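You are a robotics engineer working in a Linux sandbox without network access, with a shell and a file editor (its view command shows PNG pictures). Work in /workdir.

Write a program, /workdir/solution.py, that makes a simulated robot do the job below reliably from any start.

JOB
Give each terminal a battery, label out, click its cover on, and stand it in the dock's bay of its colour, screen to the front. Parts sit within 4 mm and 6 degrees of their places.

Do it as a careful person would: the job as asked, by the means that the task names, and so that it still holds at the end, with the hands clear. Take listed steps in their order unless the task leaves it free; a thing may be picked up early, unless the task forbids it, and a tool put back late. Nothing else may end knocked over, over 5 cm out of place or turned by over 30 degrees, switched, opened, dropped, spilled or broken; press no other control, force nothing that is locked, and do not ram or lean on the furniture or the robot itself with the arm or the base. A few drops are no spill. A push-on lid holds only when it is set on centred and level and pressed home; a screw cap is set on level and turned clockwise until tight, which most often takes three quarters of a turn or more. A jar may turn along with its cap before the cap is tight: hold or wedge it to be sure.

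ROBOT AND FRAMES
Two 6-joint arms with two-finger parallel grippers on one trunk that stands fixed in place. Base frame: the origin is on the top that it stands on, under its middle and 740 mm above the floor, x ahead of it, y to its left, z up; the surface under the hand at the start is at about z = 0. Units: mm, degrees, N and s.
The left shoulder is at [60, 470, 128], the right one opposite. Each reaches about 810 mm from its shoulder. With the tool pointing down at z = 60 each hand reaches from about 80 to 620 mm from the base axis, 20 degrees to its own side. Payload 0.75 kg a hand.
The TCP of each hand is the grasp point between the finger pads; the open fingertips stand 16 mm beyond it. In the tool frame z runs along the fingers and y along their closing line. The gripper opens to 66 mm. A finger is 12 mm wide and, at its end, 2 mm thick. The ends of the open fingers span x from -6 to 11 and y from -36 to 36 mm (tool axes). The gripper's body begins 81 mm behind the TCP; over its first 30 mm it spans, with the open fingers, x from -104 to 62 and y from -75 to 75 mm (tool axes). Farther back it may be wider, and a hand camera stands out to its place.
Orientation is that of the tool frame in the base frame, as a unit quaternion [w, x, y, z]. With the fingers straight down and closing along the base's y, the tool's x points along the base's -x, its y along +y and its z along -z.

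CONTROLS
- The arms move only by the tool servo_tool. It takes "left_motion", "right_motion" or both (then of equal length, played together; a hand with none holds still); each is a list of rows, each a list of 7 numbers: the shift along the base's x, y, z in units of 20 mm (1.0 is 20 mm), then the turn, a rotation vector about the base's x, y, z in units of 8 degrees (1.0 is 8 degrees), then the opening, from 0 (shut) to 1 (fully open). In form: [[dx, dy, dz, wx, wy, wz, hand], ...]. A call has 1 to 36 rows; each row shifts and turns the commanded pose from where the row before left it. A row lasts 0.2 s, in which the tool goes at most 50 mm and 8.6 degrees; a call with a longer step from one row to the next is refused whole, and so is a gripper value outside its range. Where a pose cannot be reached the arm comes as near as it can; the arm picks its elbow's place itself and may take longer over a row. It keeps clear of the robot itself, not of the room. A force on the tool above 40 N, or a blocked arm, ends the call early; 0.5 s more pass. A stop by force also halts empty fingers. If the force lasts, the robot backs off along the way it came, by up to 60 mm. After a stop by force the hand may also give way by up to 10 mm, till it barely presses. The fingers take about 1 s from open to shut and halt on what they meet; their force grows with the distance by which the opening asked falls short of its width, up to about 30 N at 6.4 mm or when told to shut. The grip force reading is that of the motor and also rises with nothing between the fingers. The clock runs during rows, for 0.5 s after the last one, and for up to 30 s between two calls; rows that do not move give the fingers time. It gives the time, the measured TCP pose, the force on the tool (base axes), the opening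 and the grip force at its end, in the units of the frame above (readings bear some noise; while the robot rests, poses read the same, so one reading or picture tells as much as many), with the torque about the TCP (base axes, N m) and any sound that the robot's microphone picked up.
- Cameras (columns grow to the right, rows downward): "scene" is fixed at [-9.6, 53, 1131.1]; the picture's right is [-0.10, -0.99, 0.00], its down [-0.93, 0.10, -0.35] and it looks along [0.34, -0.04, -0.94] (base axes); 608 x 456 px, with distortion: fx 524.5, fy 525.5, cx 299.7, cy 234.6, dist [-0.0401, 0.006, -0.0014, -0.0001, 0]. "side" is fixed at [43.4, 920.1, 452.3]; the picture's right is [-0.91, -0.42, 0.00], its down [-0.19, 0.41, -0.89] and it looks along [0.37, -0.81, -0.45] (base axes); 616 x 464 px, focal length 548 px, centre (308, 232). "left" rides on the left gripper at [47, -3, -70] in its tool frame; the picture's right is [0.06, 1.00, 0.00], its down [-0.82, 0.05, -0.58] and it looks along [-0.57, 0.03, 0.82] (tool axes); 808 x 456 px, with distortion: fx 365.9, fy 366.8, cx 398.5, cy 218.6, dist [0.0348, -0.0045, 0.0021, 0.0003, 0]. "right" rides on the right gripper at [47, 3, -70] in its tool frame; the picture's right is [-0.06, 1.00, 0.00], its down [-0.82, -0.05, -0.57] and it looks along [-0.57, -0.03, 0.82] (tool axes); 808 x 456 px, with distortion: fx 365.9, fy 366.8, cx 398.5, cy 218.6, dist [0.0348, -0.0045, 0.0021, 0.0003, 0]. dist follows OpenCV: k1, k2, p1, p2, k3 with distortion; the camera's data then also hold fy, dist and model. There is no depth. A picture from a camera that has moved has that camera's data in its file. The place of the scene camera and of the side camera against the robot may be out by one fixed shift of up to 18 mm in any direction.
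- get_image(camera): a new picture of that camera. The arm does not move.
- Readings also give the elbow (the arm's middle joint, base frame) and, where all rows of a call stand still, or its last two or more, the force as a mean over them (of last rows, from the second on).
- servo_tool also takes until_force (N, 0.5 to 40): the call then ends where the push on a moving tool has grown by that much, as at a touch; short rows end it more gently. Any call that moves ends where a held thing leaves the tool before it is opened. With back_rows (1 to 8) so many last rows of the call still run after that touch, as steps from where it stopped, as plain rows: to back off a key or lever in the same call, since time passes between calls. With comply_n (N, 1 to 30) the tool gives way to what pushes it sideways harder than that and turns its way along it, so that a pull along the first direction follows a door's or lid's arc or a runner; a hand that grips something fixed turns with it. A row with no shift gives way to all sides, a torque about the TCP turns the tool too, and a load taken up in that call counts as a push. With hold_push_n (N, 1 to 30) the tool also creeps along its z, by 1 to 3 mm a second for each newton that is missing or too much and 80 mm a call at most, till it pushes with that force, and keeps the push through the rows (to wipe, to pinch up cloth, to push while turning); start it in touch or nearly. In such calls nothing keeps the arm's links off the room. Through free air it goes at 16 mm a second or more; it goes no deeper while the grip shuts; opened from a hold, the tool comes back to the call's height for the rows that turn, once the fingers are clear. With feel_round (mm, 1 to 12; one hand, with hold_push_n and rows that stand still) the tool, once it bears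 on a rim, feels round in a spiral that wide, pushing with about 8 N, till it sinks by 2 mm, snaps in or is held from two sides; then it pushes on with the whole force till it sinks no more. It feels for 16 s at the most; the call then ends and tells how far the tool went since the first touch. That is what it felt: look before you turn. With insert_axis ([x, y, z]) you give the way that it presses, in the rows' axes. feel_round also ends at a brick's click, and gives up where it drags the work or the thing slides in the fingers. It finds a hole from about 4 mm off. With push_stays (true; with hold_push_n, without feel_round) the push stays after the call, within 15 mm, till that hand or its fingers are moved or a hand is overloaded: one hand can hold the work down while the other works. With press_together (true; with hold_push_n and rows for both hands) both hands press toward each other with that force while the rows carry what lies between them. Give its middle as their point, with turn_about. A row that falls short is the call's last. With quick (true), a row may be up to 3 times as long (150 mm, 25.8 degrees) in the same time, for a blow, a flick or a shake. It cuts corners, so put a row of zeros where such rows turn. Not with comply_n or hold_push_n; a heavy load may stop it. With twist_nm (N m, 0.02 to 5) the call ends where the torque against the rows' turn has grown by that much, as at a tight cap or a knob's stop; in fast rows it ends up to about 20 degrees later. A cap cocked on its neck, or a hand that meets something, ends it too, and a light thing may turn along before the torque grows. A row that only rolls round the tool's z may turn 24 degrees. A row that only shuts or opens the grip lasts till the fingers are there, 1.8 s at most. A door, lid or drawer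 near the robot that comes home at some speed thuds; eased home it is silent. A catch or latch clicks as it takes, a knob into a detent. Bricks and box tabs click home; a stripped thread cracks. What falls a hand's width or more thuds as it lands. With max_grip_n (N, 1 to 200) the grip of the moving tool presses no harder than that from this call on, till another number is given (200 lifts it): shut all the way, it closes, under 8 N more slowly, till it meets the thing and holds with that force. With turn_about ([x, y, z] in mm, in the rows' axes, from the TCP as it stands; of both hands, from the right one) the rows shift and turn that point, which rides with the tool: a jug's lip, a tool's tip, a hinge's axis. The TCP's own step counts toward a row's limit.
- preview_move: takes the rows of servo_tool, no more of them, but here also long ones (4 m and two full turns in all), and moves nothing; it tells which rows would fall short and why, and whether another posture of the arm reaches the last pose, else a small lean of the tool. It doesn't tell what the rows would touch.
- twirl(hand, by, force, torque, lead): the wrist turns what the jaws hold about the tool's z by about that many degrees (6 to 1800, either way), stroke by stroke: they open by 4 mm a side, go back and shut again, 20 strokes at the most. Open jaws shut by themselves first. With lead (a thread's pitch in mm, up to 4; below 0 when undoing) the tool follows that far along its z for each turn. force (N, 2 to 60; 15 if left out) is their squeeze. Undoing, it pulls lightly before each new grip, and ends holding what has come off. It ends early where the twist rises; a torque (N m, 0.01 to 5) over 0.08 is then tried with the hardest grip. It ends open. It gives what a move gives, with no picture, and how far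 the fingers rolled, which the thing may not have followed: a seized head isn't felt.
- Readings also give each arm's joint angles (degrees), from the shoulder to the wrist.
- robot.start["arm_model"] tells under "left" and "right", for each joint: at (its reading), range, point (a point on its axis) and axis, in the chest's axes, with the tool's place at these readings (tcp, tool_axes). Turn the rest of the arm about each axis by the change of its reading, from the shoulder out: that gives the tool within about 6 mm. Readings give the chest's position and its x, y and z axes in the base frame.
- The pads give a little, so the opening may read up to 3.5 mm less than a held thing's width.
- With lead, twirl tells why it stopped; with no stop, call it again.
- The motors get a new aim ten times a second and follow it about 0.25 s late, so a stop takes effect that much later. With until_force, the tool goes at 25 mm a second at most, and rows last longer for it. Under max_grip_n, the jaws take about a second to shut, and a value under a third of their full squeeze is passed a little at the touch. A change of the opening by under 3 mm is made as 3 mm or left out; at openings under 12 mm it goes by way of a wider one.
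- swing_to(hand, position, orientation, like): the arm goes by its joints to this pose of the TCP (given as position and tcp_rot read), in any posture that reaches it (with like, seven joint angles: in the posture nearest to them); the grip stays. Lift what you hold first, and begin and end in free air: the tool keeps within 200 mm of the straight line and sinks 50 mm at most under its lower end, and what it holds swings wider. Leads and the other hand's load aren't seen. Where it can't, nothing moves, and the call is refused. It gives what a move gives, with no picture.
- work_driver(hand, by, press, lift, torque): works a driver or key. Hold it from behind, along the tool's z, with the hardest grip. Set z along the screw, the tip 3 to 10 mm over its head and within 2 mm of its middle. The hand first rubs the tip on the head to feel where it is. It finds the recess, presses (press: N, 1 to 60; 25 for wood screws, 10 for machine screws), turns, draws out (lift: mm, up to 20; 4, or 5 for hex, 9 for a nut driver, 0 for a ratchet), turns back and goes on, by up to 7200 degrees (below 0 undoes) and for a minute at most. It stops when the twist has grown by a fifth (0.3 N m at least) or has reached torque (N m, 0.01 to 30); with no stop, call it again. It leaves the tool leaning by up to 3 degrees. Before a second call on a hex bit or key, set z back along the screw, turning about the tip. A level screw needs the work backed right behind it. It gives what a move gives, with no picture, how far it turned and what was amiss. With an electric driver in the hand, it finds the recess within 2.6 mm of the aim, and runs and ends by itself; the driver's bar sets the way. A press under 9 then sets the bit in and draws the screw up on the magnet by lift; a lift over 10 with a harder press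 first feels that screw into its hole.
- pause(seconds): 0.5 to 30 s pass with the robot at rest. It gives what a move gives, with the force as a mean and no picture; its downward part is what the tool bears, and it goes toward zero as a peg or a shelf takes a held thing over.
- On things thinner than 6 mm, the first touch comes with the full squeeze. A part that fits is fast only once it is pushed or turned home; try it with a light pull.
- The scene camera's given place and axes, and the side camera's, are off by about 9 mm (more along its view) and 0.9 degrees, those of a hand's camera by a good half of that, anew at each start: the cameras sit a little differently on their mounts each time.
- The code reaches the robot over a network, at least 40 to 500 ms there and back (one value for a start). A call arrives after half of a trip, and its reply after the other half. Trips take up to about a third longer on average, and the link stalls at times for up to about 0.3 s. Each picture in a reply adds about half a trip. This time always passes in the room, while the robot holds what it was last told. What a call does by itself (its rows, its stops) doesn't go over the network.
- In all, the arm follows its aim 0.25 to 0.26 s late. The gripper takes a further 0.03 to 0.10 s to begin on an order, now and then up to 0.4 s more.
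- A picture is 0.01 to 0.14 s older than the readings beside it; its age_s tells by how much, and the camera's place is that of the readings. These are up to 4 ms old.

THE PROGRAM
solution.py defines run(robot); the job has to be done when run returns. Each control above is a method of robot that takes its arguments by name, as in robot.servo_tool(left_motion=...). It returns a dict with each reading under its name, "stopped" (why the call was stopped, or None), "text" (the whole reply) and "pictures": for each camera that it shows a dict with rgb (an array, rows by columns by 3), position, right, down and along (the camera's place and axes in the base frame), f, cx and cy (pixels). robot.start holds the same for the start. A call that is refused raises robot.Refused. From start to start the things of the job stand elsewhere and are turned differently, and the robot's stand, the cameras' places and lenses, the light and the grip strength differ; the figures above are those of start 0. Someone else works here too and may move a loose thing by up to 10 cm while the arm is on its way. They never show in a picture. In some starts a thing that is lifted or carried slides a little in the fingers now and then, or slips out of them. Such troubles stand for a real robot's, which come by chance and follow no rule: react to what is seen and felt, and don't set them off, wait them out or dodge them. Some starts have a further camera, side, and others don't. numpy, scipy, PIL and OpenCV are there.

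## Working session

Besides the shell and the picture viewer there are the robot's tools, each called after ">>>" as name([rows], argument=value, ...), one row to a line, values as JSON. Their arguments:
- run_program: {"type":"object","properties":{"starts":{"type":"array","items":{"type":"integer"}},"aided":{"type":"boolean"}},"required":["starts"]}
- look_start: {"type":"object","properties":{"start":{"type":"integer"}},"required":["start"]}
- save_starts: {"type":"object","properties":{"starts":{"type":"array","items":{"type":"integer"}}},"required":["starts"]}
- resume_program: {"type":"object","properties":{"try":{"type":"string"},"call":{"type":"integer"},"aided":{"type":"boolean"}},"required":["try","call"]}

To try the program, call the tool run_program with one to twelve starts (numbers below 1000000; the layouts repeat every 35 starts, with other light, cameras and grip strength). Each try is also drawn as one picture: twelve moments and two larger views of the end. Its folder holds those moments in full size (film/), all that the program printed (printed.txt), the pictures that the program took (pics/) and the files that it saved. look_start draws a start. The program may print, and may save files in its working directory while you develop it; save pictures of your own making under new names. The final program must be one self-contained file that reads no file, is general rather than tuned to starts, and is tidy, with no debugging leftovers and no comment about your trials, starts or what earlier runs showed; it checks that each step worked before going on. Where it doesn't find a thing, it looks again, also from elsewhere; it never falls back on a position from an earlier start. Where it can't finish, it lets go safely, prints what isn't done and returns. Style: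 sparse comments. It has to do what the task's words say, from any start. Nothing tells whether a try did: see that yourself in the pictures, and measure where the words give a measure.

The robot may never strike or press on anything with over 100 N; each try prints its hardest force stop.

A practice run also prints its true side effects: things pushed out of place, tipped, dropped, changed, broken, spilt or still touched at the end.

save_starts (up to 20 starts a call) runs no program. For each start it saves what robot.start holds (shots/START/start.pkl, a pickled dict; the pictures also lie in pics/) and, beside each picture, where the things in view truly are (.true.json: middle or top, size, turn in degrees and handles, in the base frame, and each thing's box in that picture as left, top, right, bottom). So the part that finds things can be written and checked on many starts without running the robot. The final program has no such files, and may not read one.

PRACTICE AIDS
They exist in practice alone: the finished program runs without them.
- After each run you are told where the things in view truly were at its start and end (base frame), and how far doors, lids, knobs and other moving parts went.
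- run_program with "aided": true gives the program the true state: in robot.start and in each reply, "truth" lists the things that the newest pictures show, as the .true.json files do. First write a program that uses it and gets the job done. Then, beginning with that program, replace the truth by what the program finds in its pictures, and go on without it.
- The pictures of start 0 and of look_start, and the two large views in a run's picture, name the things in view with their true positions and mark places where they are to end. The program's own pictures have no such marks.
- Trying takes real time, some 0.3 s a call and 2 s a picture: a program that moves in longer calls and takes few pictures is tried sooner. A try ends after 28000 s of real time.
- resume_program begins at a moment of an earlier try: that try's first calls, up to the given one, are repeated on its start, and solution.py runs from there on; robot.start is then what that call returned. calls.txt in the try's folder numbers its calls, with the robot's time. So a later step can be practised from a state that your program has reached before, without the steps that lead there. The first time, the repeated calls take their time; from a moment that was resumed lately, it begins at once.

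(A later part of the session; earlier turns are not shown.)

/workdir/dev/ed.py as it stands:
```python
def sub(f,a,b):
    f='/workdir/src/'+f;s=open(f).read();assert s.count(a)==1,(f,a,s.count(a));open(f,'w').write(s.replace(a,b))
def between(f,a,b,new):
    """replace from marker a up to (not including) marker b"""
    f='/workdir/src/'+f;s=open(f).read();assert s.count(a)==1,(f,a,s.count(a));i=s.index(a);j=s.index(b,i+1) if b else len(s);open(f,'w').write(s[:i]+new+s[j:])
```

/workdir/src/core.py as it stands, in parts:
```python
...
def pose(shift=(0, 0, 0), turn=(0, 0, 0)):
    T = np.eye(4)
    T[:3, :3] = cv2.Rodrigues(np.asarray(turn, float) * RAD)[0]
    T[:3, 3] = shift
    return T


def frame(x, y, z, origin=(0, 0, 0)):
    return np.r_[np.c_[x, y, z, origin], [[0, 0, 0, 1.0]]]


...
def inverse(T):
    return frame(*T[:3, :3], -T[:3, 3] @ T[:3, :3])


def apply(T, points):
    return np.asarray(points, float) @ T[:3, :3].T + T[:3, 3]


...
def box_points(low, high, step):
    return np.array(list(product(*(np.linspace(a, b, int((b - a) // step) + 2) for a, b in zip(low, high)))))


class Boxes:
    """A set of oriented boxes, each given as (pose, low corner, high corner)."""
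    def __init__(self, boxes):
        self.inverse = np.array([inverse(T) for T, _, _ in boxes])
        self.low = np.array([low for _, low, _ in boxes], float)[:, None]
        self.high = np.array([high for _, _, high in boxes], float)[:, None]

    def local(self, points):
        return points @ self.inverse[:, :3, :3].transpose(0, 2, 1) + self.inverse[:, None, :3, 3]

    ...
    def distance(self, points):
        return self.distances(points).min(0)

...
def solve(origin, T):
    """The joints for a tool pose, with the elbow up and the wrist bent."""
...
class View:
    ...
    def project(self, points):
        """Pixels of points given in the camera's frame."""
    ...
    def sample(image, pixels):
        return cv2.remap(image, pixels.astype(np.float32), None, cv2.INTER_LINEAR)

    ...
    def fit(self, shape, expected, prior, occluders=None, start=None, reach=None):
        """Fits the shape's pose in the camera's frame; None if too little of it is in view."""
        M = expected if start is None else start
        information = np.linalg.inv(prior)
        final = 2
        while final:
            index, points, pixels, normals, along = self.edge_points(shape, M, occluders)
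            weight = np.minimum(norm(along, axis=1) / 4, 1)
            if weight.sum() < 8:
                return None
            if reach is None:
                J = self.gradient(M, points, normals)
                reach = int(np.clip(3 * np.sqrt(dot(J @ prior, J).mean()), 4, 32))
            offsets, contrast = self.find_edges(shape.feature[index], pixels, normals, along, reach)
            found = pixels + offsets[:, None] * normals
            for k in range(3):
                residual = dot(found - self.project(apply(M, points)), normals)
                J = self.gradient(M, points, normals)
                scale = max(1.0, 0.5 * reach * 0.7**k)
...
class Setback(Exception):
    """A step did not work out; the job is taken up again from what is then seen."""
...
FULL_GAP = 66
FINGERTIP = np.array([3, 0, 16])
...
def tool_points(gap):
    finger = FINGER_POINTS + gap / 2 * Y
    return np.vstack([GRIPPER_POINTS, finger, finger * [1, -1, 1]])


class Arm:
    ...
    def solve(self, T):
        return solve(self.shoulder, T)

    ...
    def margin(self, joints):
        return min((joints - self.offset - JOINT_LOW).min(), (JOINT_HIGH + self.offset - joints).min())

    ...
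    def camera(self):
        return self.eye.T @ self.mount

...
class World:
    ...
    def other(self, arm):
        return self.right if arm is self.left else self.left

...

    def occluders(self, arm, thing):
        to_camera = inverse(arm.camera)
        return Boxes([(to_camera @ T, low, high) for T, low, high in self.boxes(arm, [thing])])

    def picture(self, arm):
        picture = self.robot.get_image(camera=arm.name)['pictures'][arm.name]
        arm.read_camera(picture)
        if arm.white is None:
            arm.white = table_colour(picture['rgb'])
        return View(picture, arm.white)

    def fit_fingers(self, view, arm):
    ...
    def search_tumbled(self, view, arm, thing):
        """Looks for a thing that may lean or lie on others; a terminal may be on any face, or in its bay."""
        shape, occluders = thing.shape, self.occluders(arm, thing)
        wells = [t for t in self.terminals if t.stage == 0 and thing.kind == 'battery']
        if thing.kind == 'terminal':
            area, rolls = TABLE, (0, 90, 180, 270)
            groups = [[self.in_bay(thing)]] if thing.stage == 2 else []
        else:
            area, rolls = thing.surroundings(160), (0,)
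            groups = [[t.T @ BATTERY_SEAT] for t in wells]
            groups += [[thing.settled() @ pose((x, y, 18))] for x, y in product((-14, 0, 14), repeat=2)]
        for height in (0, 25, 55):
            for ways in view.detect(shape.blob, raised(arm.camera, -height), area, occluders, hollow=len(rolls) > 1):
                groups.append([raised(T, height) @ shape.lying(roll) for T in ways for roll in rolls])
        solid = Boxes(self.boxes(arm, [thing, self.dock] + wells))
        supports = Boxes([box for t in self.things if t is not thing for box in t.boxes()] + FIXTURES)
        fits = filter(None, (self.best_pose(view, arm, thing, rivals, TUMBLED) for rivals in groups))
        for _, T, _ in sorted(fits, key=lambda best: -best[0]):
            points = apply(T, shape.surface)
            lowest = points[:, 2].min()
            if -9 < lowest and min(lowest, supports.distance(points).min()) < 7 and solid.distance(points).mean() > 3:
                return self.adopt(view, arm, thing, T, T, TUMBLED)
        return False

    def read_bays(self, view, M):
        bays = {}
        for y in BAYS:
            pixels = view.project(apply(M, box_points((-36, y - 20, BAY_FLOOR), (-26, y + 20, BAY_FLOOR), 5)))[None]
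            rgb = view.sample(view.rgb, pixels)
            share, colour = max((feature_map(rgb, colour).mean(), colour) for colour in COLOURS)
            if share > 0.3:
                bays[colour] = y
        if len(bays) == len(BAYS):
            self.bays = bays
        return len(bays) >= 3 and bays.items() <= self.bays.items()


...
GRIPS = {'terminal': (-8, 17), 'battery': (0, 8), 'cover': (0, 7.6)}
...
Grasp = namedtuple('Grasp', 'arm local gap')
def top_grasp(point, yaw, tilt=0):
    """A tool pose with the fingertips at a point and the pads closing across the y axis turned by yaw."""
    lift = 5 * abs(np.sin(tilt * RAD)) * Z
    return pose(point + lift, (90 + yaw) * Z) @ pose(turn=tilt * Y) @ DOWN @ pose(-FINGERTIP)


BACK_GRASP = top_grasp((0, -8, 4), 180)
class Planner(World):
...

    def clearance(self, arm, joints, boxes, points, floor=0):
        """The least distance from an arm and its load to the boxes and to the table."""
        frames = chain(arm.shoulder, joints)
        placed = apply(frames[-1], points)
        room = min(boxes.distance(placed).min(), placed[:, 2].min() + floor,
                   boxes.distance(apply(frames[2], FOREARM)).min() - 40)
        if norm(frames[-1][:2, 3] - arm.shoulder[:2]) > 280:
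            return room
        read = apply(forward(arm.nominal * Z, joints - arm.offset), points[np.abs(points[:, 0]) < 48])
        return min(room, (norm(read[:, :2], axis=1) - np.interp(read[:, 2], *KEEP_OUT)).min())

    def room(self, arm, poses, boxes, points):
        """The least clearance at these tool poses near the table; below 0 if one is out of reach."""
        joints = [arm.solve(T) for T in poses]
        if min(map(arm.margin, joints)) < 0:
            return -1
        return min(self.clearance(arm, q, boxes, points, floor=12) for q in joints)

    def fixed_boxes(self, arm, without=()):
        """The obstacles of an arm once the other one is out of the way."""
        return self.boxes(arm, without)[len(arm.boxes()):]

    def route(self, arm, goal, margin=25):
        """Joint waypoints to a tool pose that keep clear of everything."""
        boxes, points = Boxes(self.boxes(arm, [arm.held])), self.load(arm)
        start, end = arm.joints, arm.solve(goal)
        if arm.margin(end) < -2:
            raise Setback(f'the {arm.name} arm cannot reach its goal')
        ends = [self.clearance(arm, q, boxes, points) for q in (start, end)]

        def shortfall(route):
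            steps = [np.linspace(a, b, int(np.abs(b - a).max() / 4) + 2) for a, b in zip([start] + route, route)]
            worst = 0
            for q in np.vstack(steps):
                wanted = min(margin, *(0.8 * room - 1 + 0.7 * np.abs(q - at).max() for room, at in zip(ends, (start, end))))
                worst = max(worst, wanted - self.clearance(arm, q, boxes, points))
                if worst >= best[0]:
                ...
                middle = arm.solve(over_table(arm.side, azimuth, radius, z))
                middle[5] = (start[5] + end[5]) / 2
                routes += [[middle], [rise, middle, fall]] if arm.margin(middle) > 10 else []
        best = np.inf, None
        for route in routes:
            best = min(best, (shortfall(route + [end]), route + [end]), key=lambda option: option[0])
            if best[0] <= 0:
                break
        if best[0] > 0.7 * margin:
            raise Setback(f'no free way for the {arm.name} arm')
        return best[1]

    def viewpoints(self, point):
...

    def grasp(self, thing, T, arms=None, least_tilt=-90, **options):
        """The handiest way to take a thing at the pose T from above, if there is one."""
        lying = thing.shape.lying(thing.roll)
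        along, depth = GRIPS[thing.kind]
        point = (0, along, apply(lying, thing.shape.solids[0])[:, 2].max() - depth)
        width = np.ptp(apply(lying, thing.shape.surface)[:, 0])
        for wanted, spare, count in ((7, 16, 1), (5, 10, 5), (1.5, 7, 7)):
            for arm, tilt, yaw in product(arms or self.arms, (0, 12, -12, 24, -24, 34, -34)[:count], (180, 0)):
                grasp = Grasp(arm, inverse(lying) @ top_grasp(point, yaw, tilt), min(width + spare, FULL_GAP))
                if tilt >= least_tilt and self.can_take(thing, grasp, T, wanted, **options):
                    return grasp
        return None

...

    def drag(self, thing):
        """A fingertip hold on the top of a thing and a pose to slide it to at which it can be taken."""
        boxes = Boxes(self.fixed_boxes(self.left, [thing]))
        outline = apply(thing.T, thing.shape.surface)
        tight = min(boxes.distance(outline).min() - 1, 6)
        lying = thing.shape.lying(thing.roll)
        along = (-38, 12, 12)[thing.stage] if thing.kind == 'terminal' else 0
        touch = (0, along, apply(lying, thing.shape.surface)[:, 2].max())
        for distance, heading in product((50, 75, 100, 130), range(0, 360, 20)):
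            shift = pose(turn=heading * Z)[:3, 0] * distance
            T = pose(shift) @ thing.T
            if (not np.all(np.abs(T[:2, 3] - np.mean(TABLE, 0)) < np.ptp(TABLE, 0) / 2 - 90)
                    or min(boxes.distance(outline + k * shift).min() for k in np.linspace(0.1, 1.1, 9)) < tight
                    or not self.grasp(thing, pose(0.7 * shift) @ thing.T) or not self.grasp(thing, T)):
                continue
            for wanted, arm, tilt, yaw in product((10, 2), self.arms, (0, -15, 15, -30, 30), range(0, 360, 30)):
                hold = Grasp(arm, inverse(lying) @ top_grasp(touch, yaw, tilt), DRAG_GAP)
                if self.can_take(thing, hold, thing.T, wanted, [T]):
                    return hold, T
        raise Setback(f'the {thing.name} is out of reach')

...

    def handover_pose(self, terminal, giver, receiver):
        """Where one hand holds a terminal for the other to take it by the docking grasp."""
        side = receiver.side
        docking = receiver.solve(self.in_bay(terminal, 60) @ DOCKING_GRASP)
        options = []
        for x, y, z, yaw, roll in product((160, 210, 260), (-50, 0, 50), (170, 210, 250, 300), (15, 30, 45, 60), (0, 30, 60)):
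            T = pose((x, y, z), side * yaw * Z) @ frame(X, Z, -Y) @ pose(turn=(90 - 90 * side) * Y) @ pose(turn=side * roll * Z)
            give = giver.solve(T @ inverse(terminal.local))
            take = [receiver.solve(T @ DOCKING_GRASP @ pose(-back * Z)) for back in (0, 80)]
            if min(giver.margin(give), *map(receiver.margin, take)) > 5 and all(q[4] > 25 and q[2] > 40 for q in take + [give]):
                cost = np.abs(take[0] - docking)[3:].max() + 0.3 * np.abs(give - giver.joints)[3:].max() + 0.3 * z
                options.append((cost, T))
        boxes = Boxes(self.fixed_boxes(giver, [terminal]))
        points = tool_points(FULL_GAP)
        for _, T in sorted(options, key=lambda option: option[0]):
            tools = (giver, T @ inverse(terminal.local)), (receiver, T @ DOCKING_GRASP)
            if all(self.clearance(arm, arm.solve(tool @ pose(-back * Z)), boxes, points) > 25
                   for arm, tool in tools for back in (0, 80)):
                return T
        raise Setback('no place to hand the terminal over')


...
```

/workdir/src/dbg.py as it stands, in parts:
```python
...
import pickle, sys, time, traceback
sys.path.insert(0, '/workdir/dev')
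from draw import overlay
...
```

```bash
cd /workdir; cat > tmp/e.py <<'E'
import sys;sys.path.insert(0,'/workdir/dev')
from ed import *
sub('a_geometry.py','np.array([inverse(T) for T, _, _ in boxes])','np.linalg.inv([T for T, _, _ in boxes])')
between('f_world.py','    def occluders(self','    def picture(','''    def occluders(self, arm, thing):
        """What hides a thing. A cover is also lost against what is dark, which is therefore drawn to the camera."""
        to_camera = inverse(arm.camera)
        boxes = [(to_camera @ T, low, high) for T, low, high in self.boxes(arm, [thing])]
        if thing.kind == 'cover':
            dark = [t for t in self.things if t.known and t is not thing and t.kind in ('dock', 'cover')]
            boxes += [(np.diag([0.1, 0.1, 0.1, 1]) @ to_camera @ T, low, high)
                      for body in dark + [self.other(arm)] for T, low, high in body.boxes()]
        return Boxes(boxes)

''')
sub('f_world.py','''            points = apply(T, shape.surface)
            lowest = points[:, 2].min()
            if -9 < lowest and min(lowest, supports.distance(points).min()) < 7 and solid.distance(points).mean() > 3:
''','''            points = apply(T, shape.surface)
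            lowest = points[:, 2].min()
            rests = lowest > -9 and min(lowest - unseen, supports.distance(points).min()) < 7
            if rests and solid.distance(points).mean() > 3:
''')
sub('f_world.py','''        fits = filter(None,''','''        unseen = 18 * any(not t.known for t in self.things if t is not thing)
        fits = filter(None,''')
sub('f_world.py','''    def read_bays(''','''    def shows_inside(self, view, arm, cover):
        """Whether a cover is seen from its hollow side, which is darker along the walls."""
        points = box_points((-18, -20, 6), (18, 20, 6), 4).reshape(11, -1, 3)
        shade = np.median(view.sample(view.rgb, view.project(apply(inverse(arm.camera) @ cover.T, points))), (1, 2))
        return shade[0] + shade[-1] < 1.72 * shade[5]

    def read_bays(''')

sub('g_plan.py','points, floor=0):','points, lowness=1):')
sub('g_plan.py','''and to the table."""
        frames''','''and, times `lowness`, to the table."""
        frames''')
sub('g_plan.py','placed[:, 2].min() + floor,','placed[:, 2].min() * lowness,')
sub('g_plan.py','floor=12)','lowness=4)')
sub('g_plan.py','''keep clear of everything."""''','''keep clear of everything, if there are any."""''')
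sub('g_plan.py','''            raise Setback(f'the {arm.name} arm cannot reach its goal')
''','''            return None
''')
sub('g_plan.py','''        if best[0] > 0.7 * margin:
            raise Setback(f'no free way for the {arm.name} arm')
        return best[1]
''','''        return best[1] if best[0] < 0.7 * margin else None
''')
sub('g_plan.py','''    def grasp(self, thing, T,''','''    def grasp(self, thing, T,''')
sub('g_plan.py','''    def drag(self, thing):''','''    def opposite_grasp(self, giver):
        """How the other hand takes a held thing from its far face, next to the fingers that hold it."""
        thing = giver.held
        lying, way = thing.shape.lying(thing.roll + 180), np.sign(thing.local[0, 1])
        along = apply(inverse(thing.local), FINGERTIP)[1] + 0.7 * way * thing.shape.surface[:, 1].max()
        point = (0, along, apply(lying, thing.shape.solids[0])[:, 2].max() - GRIPS[thing.kind][1])
        return Grasp(self.other(giver), inverse(lying) @ top_grasp(point, 90 + 90 * way), FULL_GAP)

    def drag(self, thing):''')
between('g_plan.py','    def handover_pose(',None,'''    def handover_pose(self, grasp, onward):
        """Where the other hand holds its load for a grasp that then goes on to the tool pose `onward`."""
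        receiver, giver = grasp.arm, self.other(grasp.arm)
        side, thing, then = receiver.side, giver.held, receiver.solve(onward)
        options = []
        for x, y, z, yaw, roll in product((160, 210, 260), (-50, 0, 50), (170, 210, 250, 300), (15, 30, 45, 60), (0, 30, 60)):
            T = pose((x, y, z), side * yaw * Z) @ frame(Z, side * X, side * Y) @ pose(turn=-side * roll * Z)
            give = giver.solve(T)
            take = [receiver.solve(T @ thing.local @ grasp.local @ pose(-back * Z)) for back in (0, 80)]
            if min(giver.margin(give), *map(receiver.margin, take)) > 5 and all(q[4] > 25 and q[2] > 40 for q in take + [give]):
                cost = np.abs(take[0] - then)[3:].max() + 0.3 * np.abs(give - giver.joints)[3:].max() + 0.3 * z
                options.append((cost, T))
        boxes = Boxes(self.fixed_boxes(giver, [thing]))
        points = tool_points(FULL_GAP)
        for _, T in sorted(options, key=lambda option: option[0]):
            tools = (giver, T), (receiver, T @ thing.local @ grasp.local)
            if all(self.clearance(arm, arm.solve(tool @ pose(-back * Z)), boxes, points) > 25
                   for arm, tool in tools for back in (0, 80)):
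                return T
        raise Setback(f'no place to hand the {thing.name} over')


''')
E
cp -r src /tmp/src_pre; python3 tmp/e.py; ./py - <<'E'
import sys;sys.path.insert(0,'/workdir/src')
from core import *
np.set_printoptions(precision=2,suppress=True)
for side in (1,-1):
    x,y,z,yaw,roll=160,50,250,30,30
    T = pose((x, y, z), side * yaw * Z) @ frame(X, Z, -Y) @ pose(turn=(90 - 90 * side) * Y) @ pose(turn=side * roll * Z)@BACK_GRASP
    U = pose((x, y, z), side * yaw * Z) @ frame(Z, side * X, side * Y) @ pose(turn=-side * roll * Z)
    print(np.c_[T[:3],U[:3]])
print(box_points((-18, -20, 6), (18, 20, 6), 4).shape)
E
```

```text
[[ -0.43   0.75  -0.5  174.76  -0.43   0.75  -0.5  160.  ]
 [ -0.25   0.43   0.87  35.43  -0.25   0.43   0.87  50.  ]
 [  0.87   0.5    0.   240.47   0.87   0.5    0.   250.  ]]
[[ -0.43  -0.75  -0.5  174.76  -0.43  -0.75  -0.5  160.  ]
 [  0.25   0.43  -0.87  64.57   0.25   0.43  -0.87  50.  ]
 [  0.87  -0.5    0.   240.47   0.87  -0.5    0.   250.  ]]
(264, 3)
```

```bash
cd /workdir; ls; wc -l src/*.py; cat src/build.sh; cat src/h_job.py
```

```text
bak
dev
pics
py
runs
shots
solution.py
src
start0
tmp
   165 src/a_geometry.py
   146 src/b_models.py
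   192 src/c_vision.py
  1614 src/core.py
    99 src/d_filter.py
    93 src/dbg.py
   190 src/e_arm.py
   214 src/f_world.py
   210 src/g_plan.py
   418 src/h_job.py
    23 src/x_drop.py
    29 src/x_fric.py
     8 src/x_one.py
    12 src/x_press.py
    19 src/x_prev.py
    42 src/x_slip.py
     6 src/x_survey.py
  3480 total
#!/bin/bash
# build.sh [extra files...]: core.py = all parts; solution.py = core + extras
cd /workdir/src; cat [a-h]_*.py > core.py; cat core.py "$@" > ../solution.py
# ---------------------------------------------------------------- skills

class Skills(Planner):
    def check(self, arm, stopped):
        if stopped:
            raise Setback(f'the {arm.name} arm was stopped')

    def travel(self, arm, goal):
        self.check(arm, arm.follow(self.route(arm, goal)))

    def slide(self, arm, goal, **options):
        self.check(arm, arm.line(goal, **options))

    def parked(self, arm):
        return norm(arm.miss(self.home(arm))[0]) < 30

    def park(self, arm):
        if not self.parked(arm):
            self.travel(arm, self.home(arm))

    def confirm(self, arm, *things):
        self.look(arm)
        for thing in things:
            if not thing.seen:
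                if not thing.parent and thing is not self.dock:
                    thing.lose()
                raise Setback(f'the {thing.name} is not where it was')

    def align(self, arm, goal, things, across, along, axis=Z):
        """Goes to the tool pose goal() until a picture agrees, across and along an axis."""
        for attempt in range(10):
            shift, turn = arm.miss(goal())
            if norm(np.cross(shift, axis)) > 20 or turn > 15:
                raise Setback(f'the {things[0].name} has moved')
            self.slide(arm, goal(), speed=15)
            self.confirm(arm, *things)
            shift, turn = arm.miss(goal())
            log('  align', shift, '%.1f' % turn)
            if max(norm(np.cross(shift, axis)) / across, abs(shift @ axis) / along, turn / 1.2) < 1 + 0.1 * attempt:
                return
        raise Setback(f'the {arm.name} arm does not settle')

    def clasp(self, arm, thing):
        """Shuts the fingers on a thing, which centres it between them."""
        local = inverse(arm.T) @ thing.T
        across = local[:3, np.abs(local[1, :3]).argmax()]
        local[:3, :3] = pose(turn=np.cross(across, Y) * np.sign(across[1]) / RAD)[:3, :3] @ local[:3, :3]
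        span = apply(local, thing.shape.surface)[:, 1]
        local[1, 3] -= (span.min() + span.max()) / 2
        self.check(arm, arm.grip(0))
        log('clasp', thing.name, arm.gap)
        if not -4.5 < arm.gap - np.ptp(span) < 2:
            raise Setback(f'the grip on the {thing.name} failed')
        thing.assume(arm.T @ local, (0.4, 1, 1, 1, 0.5, 0.5), arm)
        arm.held = thing

    def release(self, arm, T, sigma):
        thing, arm.held = arm.held, None
        thing.assume(T, sigma)
        self.check(arm, arm.grip(arm.gap + 9.5))

    def pick(self, thing, grasp):
        arm = grasp.arm

        def over(height):
            return above(thing.T, height) @ grasp.local

        log('pick', thing.name, arm.name, twist(thing.T), twist(grasp.local))
        self.park(self.other(arm))
        arm.opening = grasp.gap / FULL_GAP
        self.travel(arm, over(HOVER))
        self.confirm(arm, thing)
        top = apply(thing.T, thing.shape.surface)[:, 2].max()
        clear = min(top - apply(over(0), FINGERTIP)[2] + 6, 38)
        self.align(arm, lambda: over(clear), [thing], 2.5, 4)
        self.align(arm, lambda: over(0), [thing], 1.8, 1.3)
        self.clasp(arm, thing)
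        self.slide(arm, over(35))
        self.confirm(arm, thing)
        log('held', twist(thing.local @ grasp.local))

    def put_down(self, arm, T):
        thing = arm.held
        log('put', thing.name, twist(T))
        self.park(self.other(arm))
        self.travel(arm, raised(T, 30) @ inverse(thing.local))
        self.look(arm)
        self.slide(arm, raised(T, 6) @ inverse(thing.local), speed=12)
        self.look(arm)
        arm.line(raised(T, -0.5) @ inverse(thing.local), speed=4, free=False)
        self.release(arm, thing.T, ON_TABLE)
        thing.assume(thing.settled(), JUST_PLACED)
        self.slide(arm, arm.T @ pose(-HOVER * Z) if abs(T[2, 0]) > 0.3 else raised(arm.T, HOVER))
        self.confirm(arm, thing)

    def slide_clear(self, thing):
        """Slides a thing under the fingertips to where it can be taken."""
        (arm, local, gap), T = self.drag(thing)
        log('drag', thing.name, arm.name, twist(thing.T), twist(T), twist(local))
        self.park(self.other(arm))
        arm.opening = gap / FULL_GAP
        self.travel(arm, raised(thing.T @ local, HOVER))
        self.confirm(arm, thing)
        self.align(arm, lambda: raised(thing.T @ local, 5), [thing], 3, 2)
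        thing.assume(T, ON_TABLE)
        thing.lose()
        self.check(arm, arm.wipe(raised(T @ local, 5), 5))
        arm.opening = 1.0

    def lower_onto(self, arm, terminal, seat, clear, depth):
        """Sets the held part down over its seat, as far as `depth`, trying again if it catches."""
        part = arm.held

        def over(height):
            return raised(terminal.T @ seat, height) @ inverse(part.local)

        self.travel(arm, over(clear + 30))
        self.slide(arm, over(clear + 9), speed=15)
        self.look(arm)
        for _ in range(4):
            self.align(arm, lambda: over(clear), [terminal, part], 0.8, 2)
            self.slide(arm, over(depth), speed=4, free=False)
            terminal.doubt(0.3 * NUDGE)
            self.confirm(arm, terminal, part)
            offset = twist(inverse(terminal.T @ seat) @ part.T)
            log('  lowered', offset, arm.reply[f'{arm.name}_contact_force'])
            if offset[2] < depth + 3 and norm(offset[:2]) < 2.2:
                return
            self.slide(arm, raised(arm.T, clear + 4 - offset[2]), speed=8)
        raise Setback(f'the {part.name} does not go on the {terminal.name}')

    def attach(self, part, terminal, seat):
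        """Makes a part that sits in its place one with the terminal; False if it does not sit there."""
        offset = twist(inverse(terminal.T @ seat) @ part.T)
        if norm(offset[:3]) > 3 or norm(offset[3:]) > 4.5:
            return False
        log('seated', part.name, offset)
        self.things.remove(part)
        terminal.stage += 1
        terminal.shape = terminal_shape(terminal.colour, terminal.stage)
        return True

    def leave_on(self, arm, terminal, seat):
        part = arm.held
        self.release(arm, terminal.T @ seat, (2, 2, 2, 3, 3, 3))
        self.slide(arm, raised(arm.T, 20))
        terminal.doubt(NUDGE)
        self.confirm(arm, terminal, part)
        if not self.attach(part, terminal, seat):
            raise Setback(f'the {part.name} does not sit in its place')
        self.slide(arm, raised(arm.T, 20))

    def seat_battery(self, arm, terminal):
        tips = apply(inverse(arm.held.local), FINGERTIP)[2]
        self.lower_onto(arm, terminal, BATTERY_SEAT, 15, np.clip(15.5 - tips, 2, 7))
        self.leave_on(arm, terminal, BATTERY_SEAT)

    def click_cover(self, arm, terminal):
        seat = COVER_SEAT @ pose(turn=180 * Z * (arm.held.local[0, 1] < 0))
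        clicks = arm.clicks
        self.lower_onto(arm, terminal, seat, 9, 0.5)
        rest = arm.aim
        for force in (14, 20, 26, 32):
            self.check(arm, arm.push(rest, -force * Z))
            log('press', force, arm.reply[f'{arm.name}_contact_force'], arm.T[:3, 3])
            if arm.clicks > clicks:
                break
        else:
            raise Setback('the cover did not click')
        self.check(arm, arm.push(rest, 0 * Z))
        self.leave_on(arm, terminal, seat)

    def hand_over(self, giver, receiver):
        terminal = giver.held
        T = self.handover_pose(terminal, giver, receiver)
        log('handover', twist(T))
        self.travel(giver, T @ inverse(terminal.local))
        receiver.opening = 1.0

        def behind(distance):
            return terminal.T @ DOCKING_GRASP @ pose(-distance * Z)

        self.travel(receiver, behind(80))
        self.confirm(receiver, terminal)
        axis = receiver.T[:3, 2]
        self.align(receiver, lambda: behind(40), [terminal], 2.5, 4, axis)
        self.align(receiver, lambda: behind(0), [terminal], 1.8, 2, axis)
        self.clasp(receiver, terminal)
        giver.held = None
        self.check(giver, giver.grip(FULL_GAP))
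        self.slide(giver, giver.T @ pose(-70 * Z))
        self.confirm(receiver, terminal)
        log('held', twist(terminal.local @ DOCKING_GRASP))

    def bay_offset(self, terminal):
        return twist(inverse(self.in_bay(terminal)) @ terminal.T)

    def docked(self, terminal):
        if terminal.stage < 2 or terminal.parent or not terminal.known:
            return False
        offset = self.bay_offset(terminal)
        return abs(offset[1]) < 5 and norm(offset[:3]) < 9 and norm(offset[3:]) < 8

    def stand_in_bay(self, arm):
        terminal = arm.held

        def over(height):
            return self.in_bay(terminal, height) @ inverse(terminal.local)

        def sinks_to(height):
            self.slide(arm, over(height), speed=5, free=False)
            self.confirm(arm, self.dock, terminal)
            log('bay', height, self.bay_offset(terminal), arm.reply[f'{arm.name}_contact_force'])
            return self.bay_offset(terminal)[1] < height + 5

        self.park(self.other(arm))
        self.travel(arm, over(62))
        self.confirm(arm, self.dock, terminal)
        self.align(arm, lambda: over(47), [self.dock, terminal], 4, 5)
        for _ in range(4):
            self.align(arm, lambda: over(36), [self.dock, terminal], 1.2, 3)
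            if sinks_to(20) and sinks_to(-1):
                break
            self.slide(arm, raised(arm.T, 40 - self.bay_offset(terminal)[1]), speed=8)
        else:
            raise Setback(f'the {terminal.name} does not go into its bay')
        self.release(arm, self.in_bay(terminal), (1, 2, 1, 1.5, 1.5, 1.5))
        self.slide(arm, arm.T @ pose(-70 * Z))
        self.confirm(arm, self.dock, terminal)
        log('docked', self.bay_offset(terminal))
        if not self.docked(terminal):
            raise Setback(f'the {terminal.name} does not stand in its bay')


# ---------------------------------------------------------------- the job

# Views of the table, as arguments of over_table.
DOCK_VIEWS = ((48, 310, 290, -8, 0), (62, 300, 290, -5, -30), (35, 300, 310, -5, 35), (50, 260, 330, 10, 0))
TABLE_VIEWS = ((45, 220, 280, -20, 0), (60, 280, 280, -20, -45), (60, 280, 280, -20, -90), (30, 280, 280, -20, 0),
               (15, 340, 280, -20, 45), (75, 220, 280, 0, -45), (0, 220, 280, 15, 90))
# The steps that a terminal may take, a failed one counting twice.
PATIENCE = 24


class Job(Skills):
    upset = False

    def lost(self):
        return [thing for thing in self.things if not thing.known]

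    def loose(self):
        return [t for t in self.things if t.known and t is not self.dock and not t.parent and not self.docked(t)]

    def view_from(self, arm, T):
        self.travel(arm, T)
        self.look(arm, survey=True)

    def survey(self):
        for arm in self.arms:
            self.park(arm)
        for arm in self.arms:
            for view in DOCK_VIEWS:
                self.view_from(arm, over_table(arm.side, *view))
                if arm.has_seen_dock:
                    break
            self.park(arm)
        for i, view in enumerate(TABLE_VIEWS):
            if i < 4 or self.lost():
                for arm in self.arms:
                    self.view_from(arm, over_table(arm.side, *view))

    def look_round(self, thing):
        """Looks at a thing's place from several sides, till two views agree on how it lies."""
        sightings = 0
        for arm, T in self.viewpoints(thing.T[:3, 3] * [1, 1, 0]):
            self.park(self.other(arm))
            self.view_from(arm, T)
            if thing.seen is False:
                thing.lose()
            sightings = sightings + bool(thing.seen) if thing.known else 0
            if sightings == 2:
                break
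        if thing.known:
            log('found', thing.name, twist(thing.T), thing.roll, thing.awry())
            thing.astray = False
            if not thing.awry():
                thing.assume(thing.settled(), JUST_PLACED)

    def find_lost(self):
        """Looks where each lost thing was last, and then over the whole table."""
        for thing in self.lost():
            if thing.astray:
                self.look_round(thing)
        if self.lost():
            self.survey()
        for thing in self.things:
            if thing.known and thing.astray:
                self.look_round(thing)
        for part, terminal in product(self.loose(), self.loose()):
            if (part.kind, terminal.kind, terminal.stage) == ('battery', 'terminal', 0):
                self.attach(part, terminal, BATTERY_SEAT)

    def relocate(self, thing, near, suits=lambda T: True):
        if not self.grasp(thing, thing.T):
            self.slide_clear(thing)
            return self.find_lost()
        for T in self.free_places(thing, near):
            if (thing.roll % 180 or suits(T)) and (grasp := self.grasp(thing, thing.T, later=[T])):
                self.pick(thing, grasp)
                return self.put_down(grasp.arm, T)
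        raise Setback(f'no place for the {thing.name}')

    def fit_part(self, terminal):
        kind, seat, fit = (('battery', BATTERY_SEAT, self.seat_battery), ('cover', COVER_SEAT, self.click_cover))[terminal.stage]
        parts = sorted((t for t in self.loose() if t.kind == kind), key=lambda t: norm((t.T - self.dock.T)[:2, 3]))
        if not parts:
            raise Setback(f'no {kind} is to be seen')

        def grasp_for(part, T):
            return self.grasp(part, T, self.arms[::-1], least_tilt=-12, later=[raised(terminal.T @ seat, 5)])

        for part in parts:
            if grasp := grasp_for(part, part.T):
                self.pick(part, grasp)
                return fit(grasp.arm, terminal)
        self.relocate(parts[0], STORE_SPOT * [1, -1], lambda T: grasp_for(parts[0], T))

    def deliver(self, terminal):
        """Takes a finished terminal to its bay, but first moves what would then be shut in."""
        docked = [(self.in_bay(terminal), *solid) for solid in terminal.shape.solids]
        for thing in self.loose():
            if thing is not terminal and self.grasp(thing, thing.T) and not self.grasp(thing, thing.T, extra=docked):
                return self.relocate(thing, STORE_SPOT * np.sign([1, thing.T[1, 3]]),
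                                     lambda T: self.grasp(thing, T, extra=docked))
        grasp = self.docking_grasp(terminal)
        if self.can_take(terminal, grasp, terminal.T, 1.5):
            self.pick(terminal, grasp)
        else:
            self.pick(terminal, Grasp(self.other(grasp.arm), BACK_GRASP, FULL_GAP))
            self.hand_over(self.other(grasp.arm), grasp.arm)
        self.stand_in_bay(grasp.arm)

    def advance(self, terminal):
        if self.docked(terminal):
            return
        if not terminal.known or not self.dock.known:
            raise Setback(f'the {terminal.name} or its bay is not to be seen')
        awry = [t for t in self.loose() if t.awry() and not (t is terminal and t.stage == 2 and self.workable(t, t.T))]
        thing = max(awry, key=lambda t: apply(t.T, t.shape.surface)[:, 2].mean(), default=terminal)
        if thing is not terminal:
            self.relocate(thing, thing.T[:2, 3])
        elif terminal.roll == 180 and terminal.stage < 2:
            raise Setback(f'the {terminal.name} lies on its back')
        elif awry or not self.workable(terminal, terminal.T):
            self.relocate(terminal, WORK_SPOT, lambda T: self.workable(terminal, T, spare=5))
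        elif terminal.stage < 2:
            self.fit_part(terminal)
        else:
            self.deliver(terminal)

    def back_off(self, arm):
        goal = raised(arm.T, 45) if arm.held else arm.T @ pose(-60 * Z)
        boxes, points = Boxes(self.boxes(arm, [arm.held])), self.load(arm)
        now, then = (self.clearance(arm, arm.solve(T), boxes, points) for T in (arm.T, goal))
        if not self.parked(arm) and arm.margin(arm.solve(goal)) > -5 and then > min(now, 20) - 3:
            arm.line(goal, speed=12)

    def recover(self):
        """Frees the hands, finds what has gone astray and puts down what is still held."""
        for arm in self.arms:
            arm.grip(0 if arm.held else arm.gap + 8)
            if arm.held and arm.gap < 8:
                arm.held.lose()
                arm.held = None
        for arm in sorted(self.arms, key=lambda arm: bool(arm.held)):
            self.back_off(arm)
            arm.opening = float(not arm.held)
        self.find_lost()
        for arm in self.arms:
            if thing := arm.held:
                hold = Grasp(arm, inverse(thing.local), FULL_GAP)
                places = (T for T in self.free_places(thing, arm.T[:2, 3]) if self.can_take(thing, hold, T, 5))
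                if (T := next(places, None)) is None:
                    raise Setback(f'no place to put the {thing.name} down')
                self.put_down(arm, T)

    def attempt(self, step, *arguments):
        try:
            if self.upset:
                self.recover()
            self.upset = False
            step(*arguments)
        except Setback as setback:
            print(setback)
            self.upset = True
        return not self.upset

    def finish(self):
        for arm in self.arms:
            self.park(arm)

    def work(self):
        self.attempt(self.survey)
        effort = dict.fromkeys(self.terminals, 0)
        while waiting := [t for t in self.terminals if not self.docked(t) and effort[t] < PATIENCE]:
            terminal = min(waiting, key=lambda t: (-t.stage, norm(t.T[:2, 3] - WORK_SPOT)))
            effort[terminal] += 1 if self.attempt(self.advance, terminal) else 2
        any(self.attempt(self.finish) for _ in range(3))
        for terminal in self.terminals:
            if not self.docked(terminal):
                missing = ('has no battery, has no cover and ', 'has no cover and ', '')[terminal.stage]
                print(f'Not done: the {terminal.name} {missing}is not in its bay.')


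def run(robot):
    Job(robot).work()
```

```bash
cd /workdir; cat src/g_plan.py
```

```text
# ---------------------------------------------------------------- planning

HOME = (20, 260, 250)
HOVER = 55
DRAG_GAP = 18
# How far along its length from the middle a thing is taken, and how deep the fingertips go.
GRIPS = {'terminal': (-8, 17), 'battery': (0, 8), 'cover': (0, 7.6)}
# The roll at which a thing is set down; from its side it is tipped onto its screen.
SET_DOWN = {0: 0, 90: 40, 180: 180, 270: -40}
WORK_SPOT = np.array([230, -10])
STORE_SPOT = np.array([200, 230])
# The grip that stands a terminal in the dock: near its top end, from the screen side, the camera uppermost.
DOCKING_GRASP = pose((0, 50, 10.5), 25 * X) @ frame(Y, -X, Z)
# The robot keeps a hand this far from its own arm's foot: heights and radii.
KEEP_OUT = ((0, 40, 95, 135), (100, 111, 111, 93))
FOREARM = np.outer(np.linspace(0, 340, 7), X)

# A grasp: the arm, the tool's pose in the thing's frame and the opening on the way in.
Grasp = namedtuple('Grasp', 'arm local gap')


def top_grasp(point, yaw, tilt=0):
    """A tool pose with the fingertips at a point and the pads closing across the y axis turned by yaw."""
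    lift = 5 * abs(np.sin(tilt * RAD)) * Z
    return pose(point + lift, (90 + yaw) * Z) @ pose(turn=tilt * Y) @ DOWN @ pose(-FINGERTIP)


BACK_GRASP = top_grasp((0, -8, 4), 180)


class Planner(World):
    def home(self, arm):
        return over_table(arm.side, *HOME)

    def load(self, arm):
        """Points on a hand and on what it holds, in the tool frame."""
        points = tool_points(arm.gap)
        return np.vstack([points, apply(arm.held.local, arm.held.shape.surface)]) if arm.held else points

    def clearance(self, arm, joints, boxes, points, lowness=1):
        """The least distance from an arm and its load to the boxes and, times `lowness`, to the table."""
        frames = chain(arm.shoulder, joints)
        placed = apply(frames[-1], points)
        room = min(boxes.distance(placed).min(), placed[:, 2].min() * lowness,
                   boxes.distance(apply(frames[2], FOREARM)).min() - 40)
        if norm(frames[-1][:2, 3] - arm.shoulder[:2]) > 280:
            return room
        read = apply(forward(arm.nominal * Z, joints - arm.offset), points[np.abs(points[:, 0]) < 48])
        return min(room, (norm(read[:, :2], axis=1) - np.interp(read[:, 2], *KEEP_OUT)).min())

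    def room(self, arm, poses, boxes, points):
        """The least clearance at these tool poses near the table; below 0 if one is out of reach."""
        joints = [arm.solve(T) for T in poses]
        if min(map(arm.margin, joints)) < 0:
            return -1
        return min(self.clearance(arm, q, boxes, points, lowness=4) for q in joints)

    def fixed_boxes(self, arm, without=()):
        """The obstacles of an arm once the other one is out of the way."""
        return self.boxes(arm, without)[len(arm.boxes()):]

    def route(self, arm, goal, margin=25):
        """Joint waypoints to a tool pose that keep clear of everything, if there are any."""
        boxes, points = Boxes(self.boxes(arm, [arm.held])), self.load(arm)
        start, end = arm.joints, arm.solve(goal)
        if arm.margin(end) < -2:
            return None
        ends = [self.clearance(arm, q, boxes, points) for q in (start, end)]

        def shortfall(route):
            steps = [np.linspace(a, b, int(np.abs(b - a).max() / 4) + 2) for a, b in zip([start] + route, route)]
            worst = 0
            for q in np.vstack(steps):
                wanted = min(margin, *(0.8 * room - 1 + 0.7 * np.abs(q - at).max() for room, at in zip(ends, (start, end))))
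                worst = max(worst, wanted - self.clearance(arm, q, boxes, points))
                if worst >= best[0]:
                    break
            return worst

        def over(T, height):
            joints = arm.solve(raised(T, max(height - T[2, 3], 0)))
            return np.clip(joints, JOINT_LOW + arm.offset, JOINT_HIGH + arm.offset)

        routes = [[]]
        for z in (75, 95, 125, 170, 230, 290, 360):
            rise, fall = over(arm.T, z), over(goal, z)
            routes.append([rise, fall])
            for azimuth, radius in product((45, 20, 70), (330, 260, 200)) if z in (95, 230, 360) else ():
                middle = arm.solve(over_table(arm.side, azimuth, radius, z))
                middle[5] = (start[5] + end[5]) / 2
                routes += [[middle], [rise, middle, fall]] if arm.margin(middle) > 10 else []
        best = np.inf, None
        for route in routes:
            best = min(best, (shortfall(route + [end]), route + [end]), key=lambda option: option[0])
            if best[0] <= 0:
                break
        return best[1] if best[0] < 0.7 * margin else None

    def viewpoints(self, point):
        """Tool poses that show a point of the table from above, the nearer arm first."""
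        views = []
        for arm in sorted(self.arms, key=lambda arm: norm(point - arm.shoulder)):
            boxes = Boxes(self.fixed_boxes(arm, [arm.held]))
            x, y, _ = point - arm.shoulder
            for roll in (0, 70):
                for distance, pitch in product((300, 380), (0, 15, -15, 30)):
                    T = pose(point, (np.arctan2(y, x) / RAD + arm.side * roll) * Z) @ pose(turn=-pitch * Y) @ DOWN
                    T = T @ pose(distance * np.array([0.33, 0, -0.94]) - arm.mount[:3, 3])
                    if arm.solve(T)[2] > 40 and self.room(arm, [T], boxes, tool_points(FULL_GAP)) > 30:
                        views.append((arm, T))
                        break
        return views

    def can_take(self, thing, grasp, T, wanted, later=(), extra=()):
        """Whether a grasp has the wanted room on a thing at T and at its later poses."""
        poses = [above(P, height) @ grasp.local for P in (T, *later) for height in (0, HOVER)]
        boxes = Boxes(self.fixed_boxes(grasp.arm, [thing]) + list(extra))
        return self.room(grasp.arm, poses, boxes, tool_points(grasp.gap)) > wanted

    def grasp(self, thing, T, arms=None, least_tilt=-90, **options):
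        """The handiest way to take a thing at the pose T from above, if there is one."""
        lying = thing.shape.lying(thing.roll)
        along, depth = GRIPS[thing.kind]
        point = (0, along, apply(lying, thing.shape.solids[0])[:, 2].max() - depth)
        width = np.ptp(apply(lying, thing.shape.surface)[:, 0])
        for wanted, spare, count in ((7, 16, 1), (5, 10, 5), (1.5, 7, 7)):
            for arm, tilt, yaw in product(arms or self.arms, (0, 12, -12, 24, -24, 34, -34)[:count], (180, 0)):
                grasp = Grasp(arm, inverse(lying) @ top_grasp(point, yaw, tilt), min(width + spare, FULL_GAP))
                if tilt >= least_tilt and self.can_take(thing, grasp, T, wanted, **options):
                    return grasp
        return None

    def docking_grasp(self, terminal):
        return Grasp(self.left if self.bays[terminal.colour] > 0 else self.right, DOCKING_GRASP, FULL_GAP)

    def opposite_grasp(self, giver):
        """How the other hand takes a held thing from its far face, next to the fingers that hold it."""
        thing = giver.held
        lying, way = thing.shape.lying(thing.roll + 180), np.sign(thing.local[0, 1])
        along = apply(inverse(thing.local), FINGERTIP)[1] + 0.7 * way * thing.shape.surface[:, 1].max()
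        point = (0, along, apply(lying, thing.shape.solids[0])[:, 2].max() - GRIPS[thing.kind][1])
        return Grasp(self.other(giver), inverse(lying) @ top_grasp(point, 90 + 90 * way), FULL_GAP)

    def drag(self, thing):
        """A fingertip hold on the top of a thing and a pose to slide it to at which it can be taken."""
        boxes = Boxes(self.fixed_boxes(self.left, [thing]))
        outline = apply(thing.T, thing.shape.surface)
        tight = min(boxes.distance(outline).min() - 1, 6)
        lying = thing.shape.lying(thing.roll)
        along = (-38, 12, 12)[thing.stage] if thing.kind == 'terminal' else 0
        touch = (0, along, apply(lying, thing.shape.surface)[:, 2].max())
        for distance, heading in product((50, 75, 100, 130), range(0, 360, 20)):
            shift = pose(turn=heading * Z)[:3, 0] * distance
            T = pose(shift) @ thing.T
            if (not np.all(np.abs(T[:2, 3] - np.mean(TABLE, 0)) < np.ptp(TABLE, 0) / 2 - 90)
                    or min(boxes.distance(outline + k * shift).min() for k in np.linspace(0.1, 1.1, 9)) < tight
                    or not self.grasp(thing, pose(0.7 * shift) @ thing.T) or not self.grasp(thing, T)):
                continue
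            for wanted, arm, tilt, yaw in product((10, 2), self.arms, (0, -15, 15, -30, 30), range(0, 360, 30)):
                hold = Grasp(arm, inverse(lying) @ top_grasp(touch, yaw, tilt), DRAG_GAP)
                if self.can_take(thing, hold, thing.T, wanted, [T]):
                    return hold, T
        raise Setback(f'the {thing.name} is out of reach')

    def workable(self, terminal, T, spare=0):
        """Whether the next step can be done on a terminal that lies at T."""
        if terminal.stage == 2 and self.can_take(terminal, self.docking_grasp(terminal), T, 1.5 + spare):
            return True
        tools = [T @ BACK_GRASP, T @ top_grasp((0, 12, 22), 180)]
        for arm, tool in product(self.arms, tools):
            joints = arm.solve(raised(tool, HOVER))
            if joints[2] < 42 + spare or arm.margin(joints) < 4 + spare or T[2, 2] < 0.99:
                return False
        without = [terminal] + [arm.held for arm in self.arms]
        return all(self.room(arm, tools, Boxes(self.fixed_boxes(arm, without)), tool_points(FULL_GAP)) > 4 + spare
                   for arm in self.arms)

    def free_places(self, thing, near):
        """Poses to set a thing down at with room round it, the nearest to a point first."""
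        boxes = Boxes(self.fixed_boxes(self.left, [t for t in self.things if t is thing or t.parent]))
        lying = thing.shape.lying(SET_DOWN[thing.roll])
        points = thing.shape.surface
        spots = sorted(product(range(110, 420, 20), range(-330, 340, 20)), key=lambda spot: norm(spot - near))
        for (x, y), yaw in product(spots, (90, -90, 60, -120, 120, -60, 30, -150, 150, -30, 0, 180)):
            T = pose((x, y, 0), yaw * Z) @ lying
            if boxes.distance(apply(T, points)).min() > (45 if thing.roll % 180 else 22):
                yield T

    def handover_pose(self, grasp, onward):
        """Where the other hand holds its load for a grasp that then goes on to the tool pose `onward`."""
        receiver, giver = grasp.arm, self.other(grasp.arm)
        side, thing, then = receiver.side, giver.held, receiver.solve(onward)
        options = []
        for x, y, z, yaw, roll in product((160, 210, 260), (-50, 0, 50), (170, 210, 250, 300), (15, 30, 45, 60), (0, 30, 60)):
            T = pose((x, y, z), side * yaw * Z) @ frame(Z, side * X, side * Y) @ pose(turn=-side * roll * Z)
            give = giver.solve(T)
            take = [receiver.solve(T @ thing.local @ grasp.local @ pose(-back * Z)) for back in (0, 80)]
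            if min(giver.margin(give), *map(receiver.margin, take)) > 5 and all(q[4] > 25 and q[2] > 40 for q in take + [give]):
                cost = np.abs(take[0] - then)[3:].max() + 0.3 * np.abs(give - giver.joints)[3:].max() + 0.3 * z
                options.append((cost, T))
        boxes = Boxes(self.fixed_boxes(giver, [thing]))
        points = tool_points(FULL_GAP)
        for _, T in sorted(options, key=lambda option: option[0]):
            tools = (giver, T), (receiver, T @ thing.local @ grasp.local)
            if all(self.clearance(arm, arm.solve(tool @ pose(-back * Z)), boxes, points) > 25
                   for arm, tool in tools for back in (0, 80)):
                return T
        raise Setback(f'no place to hand the {thing.name} over')
```

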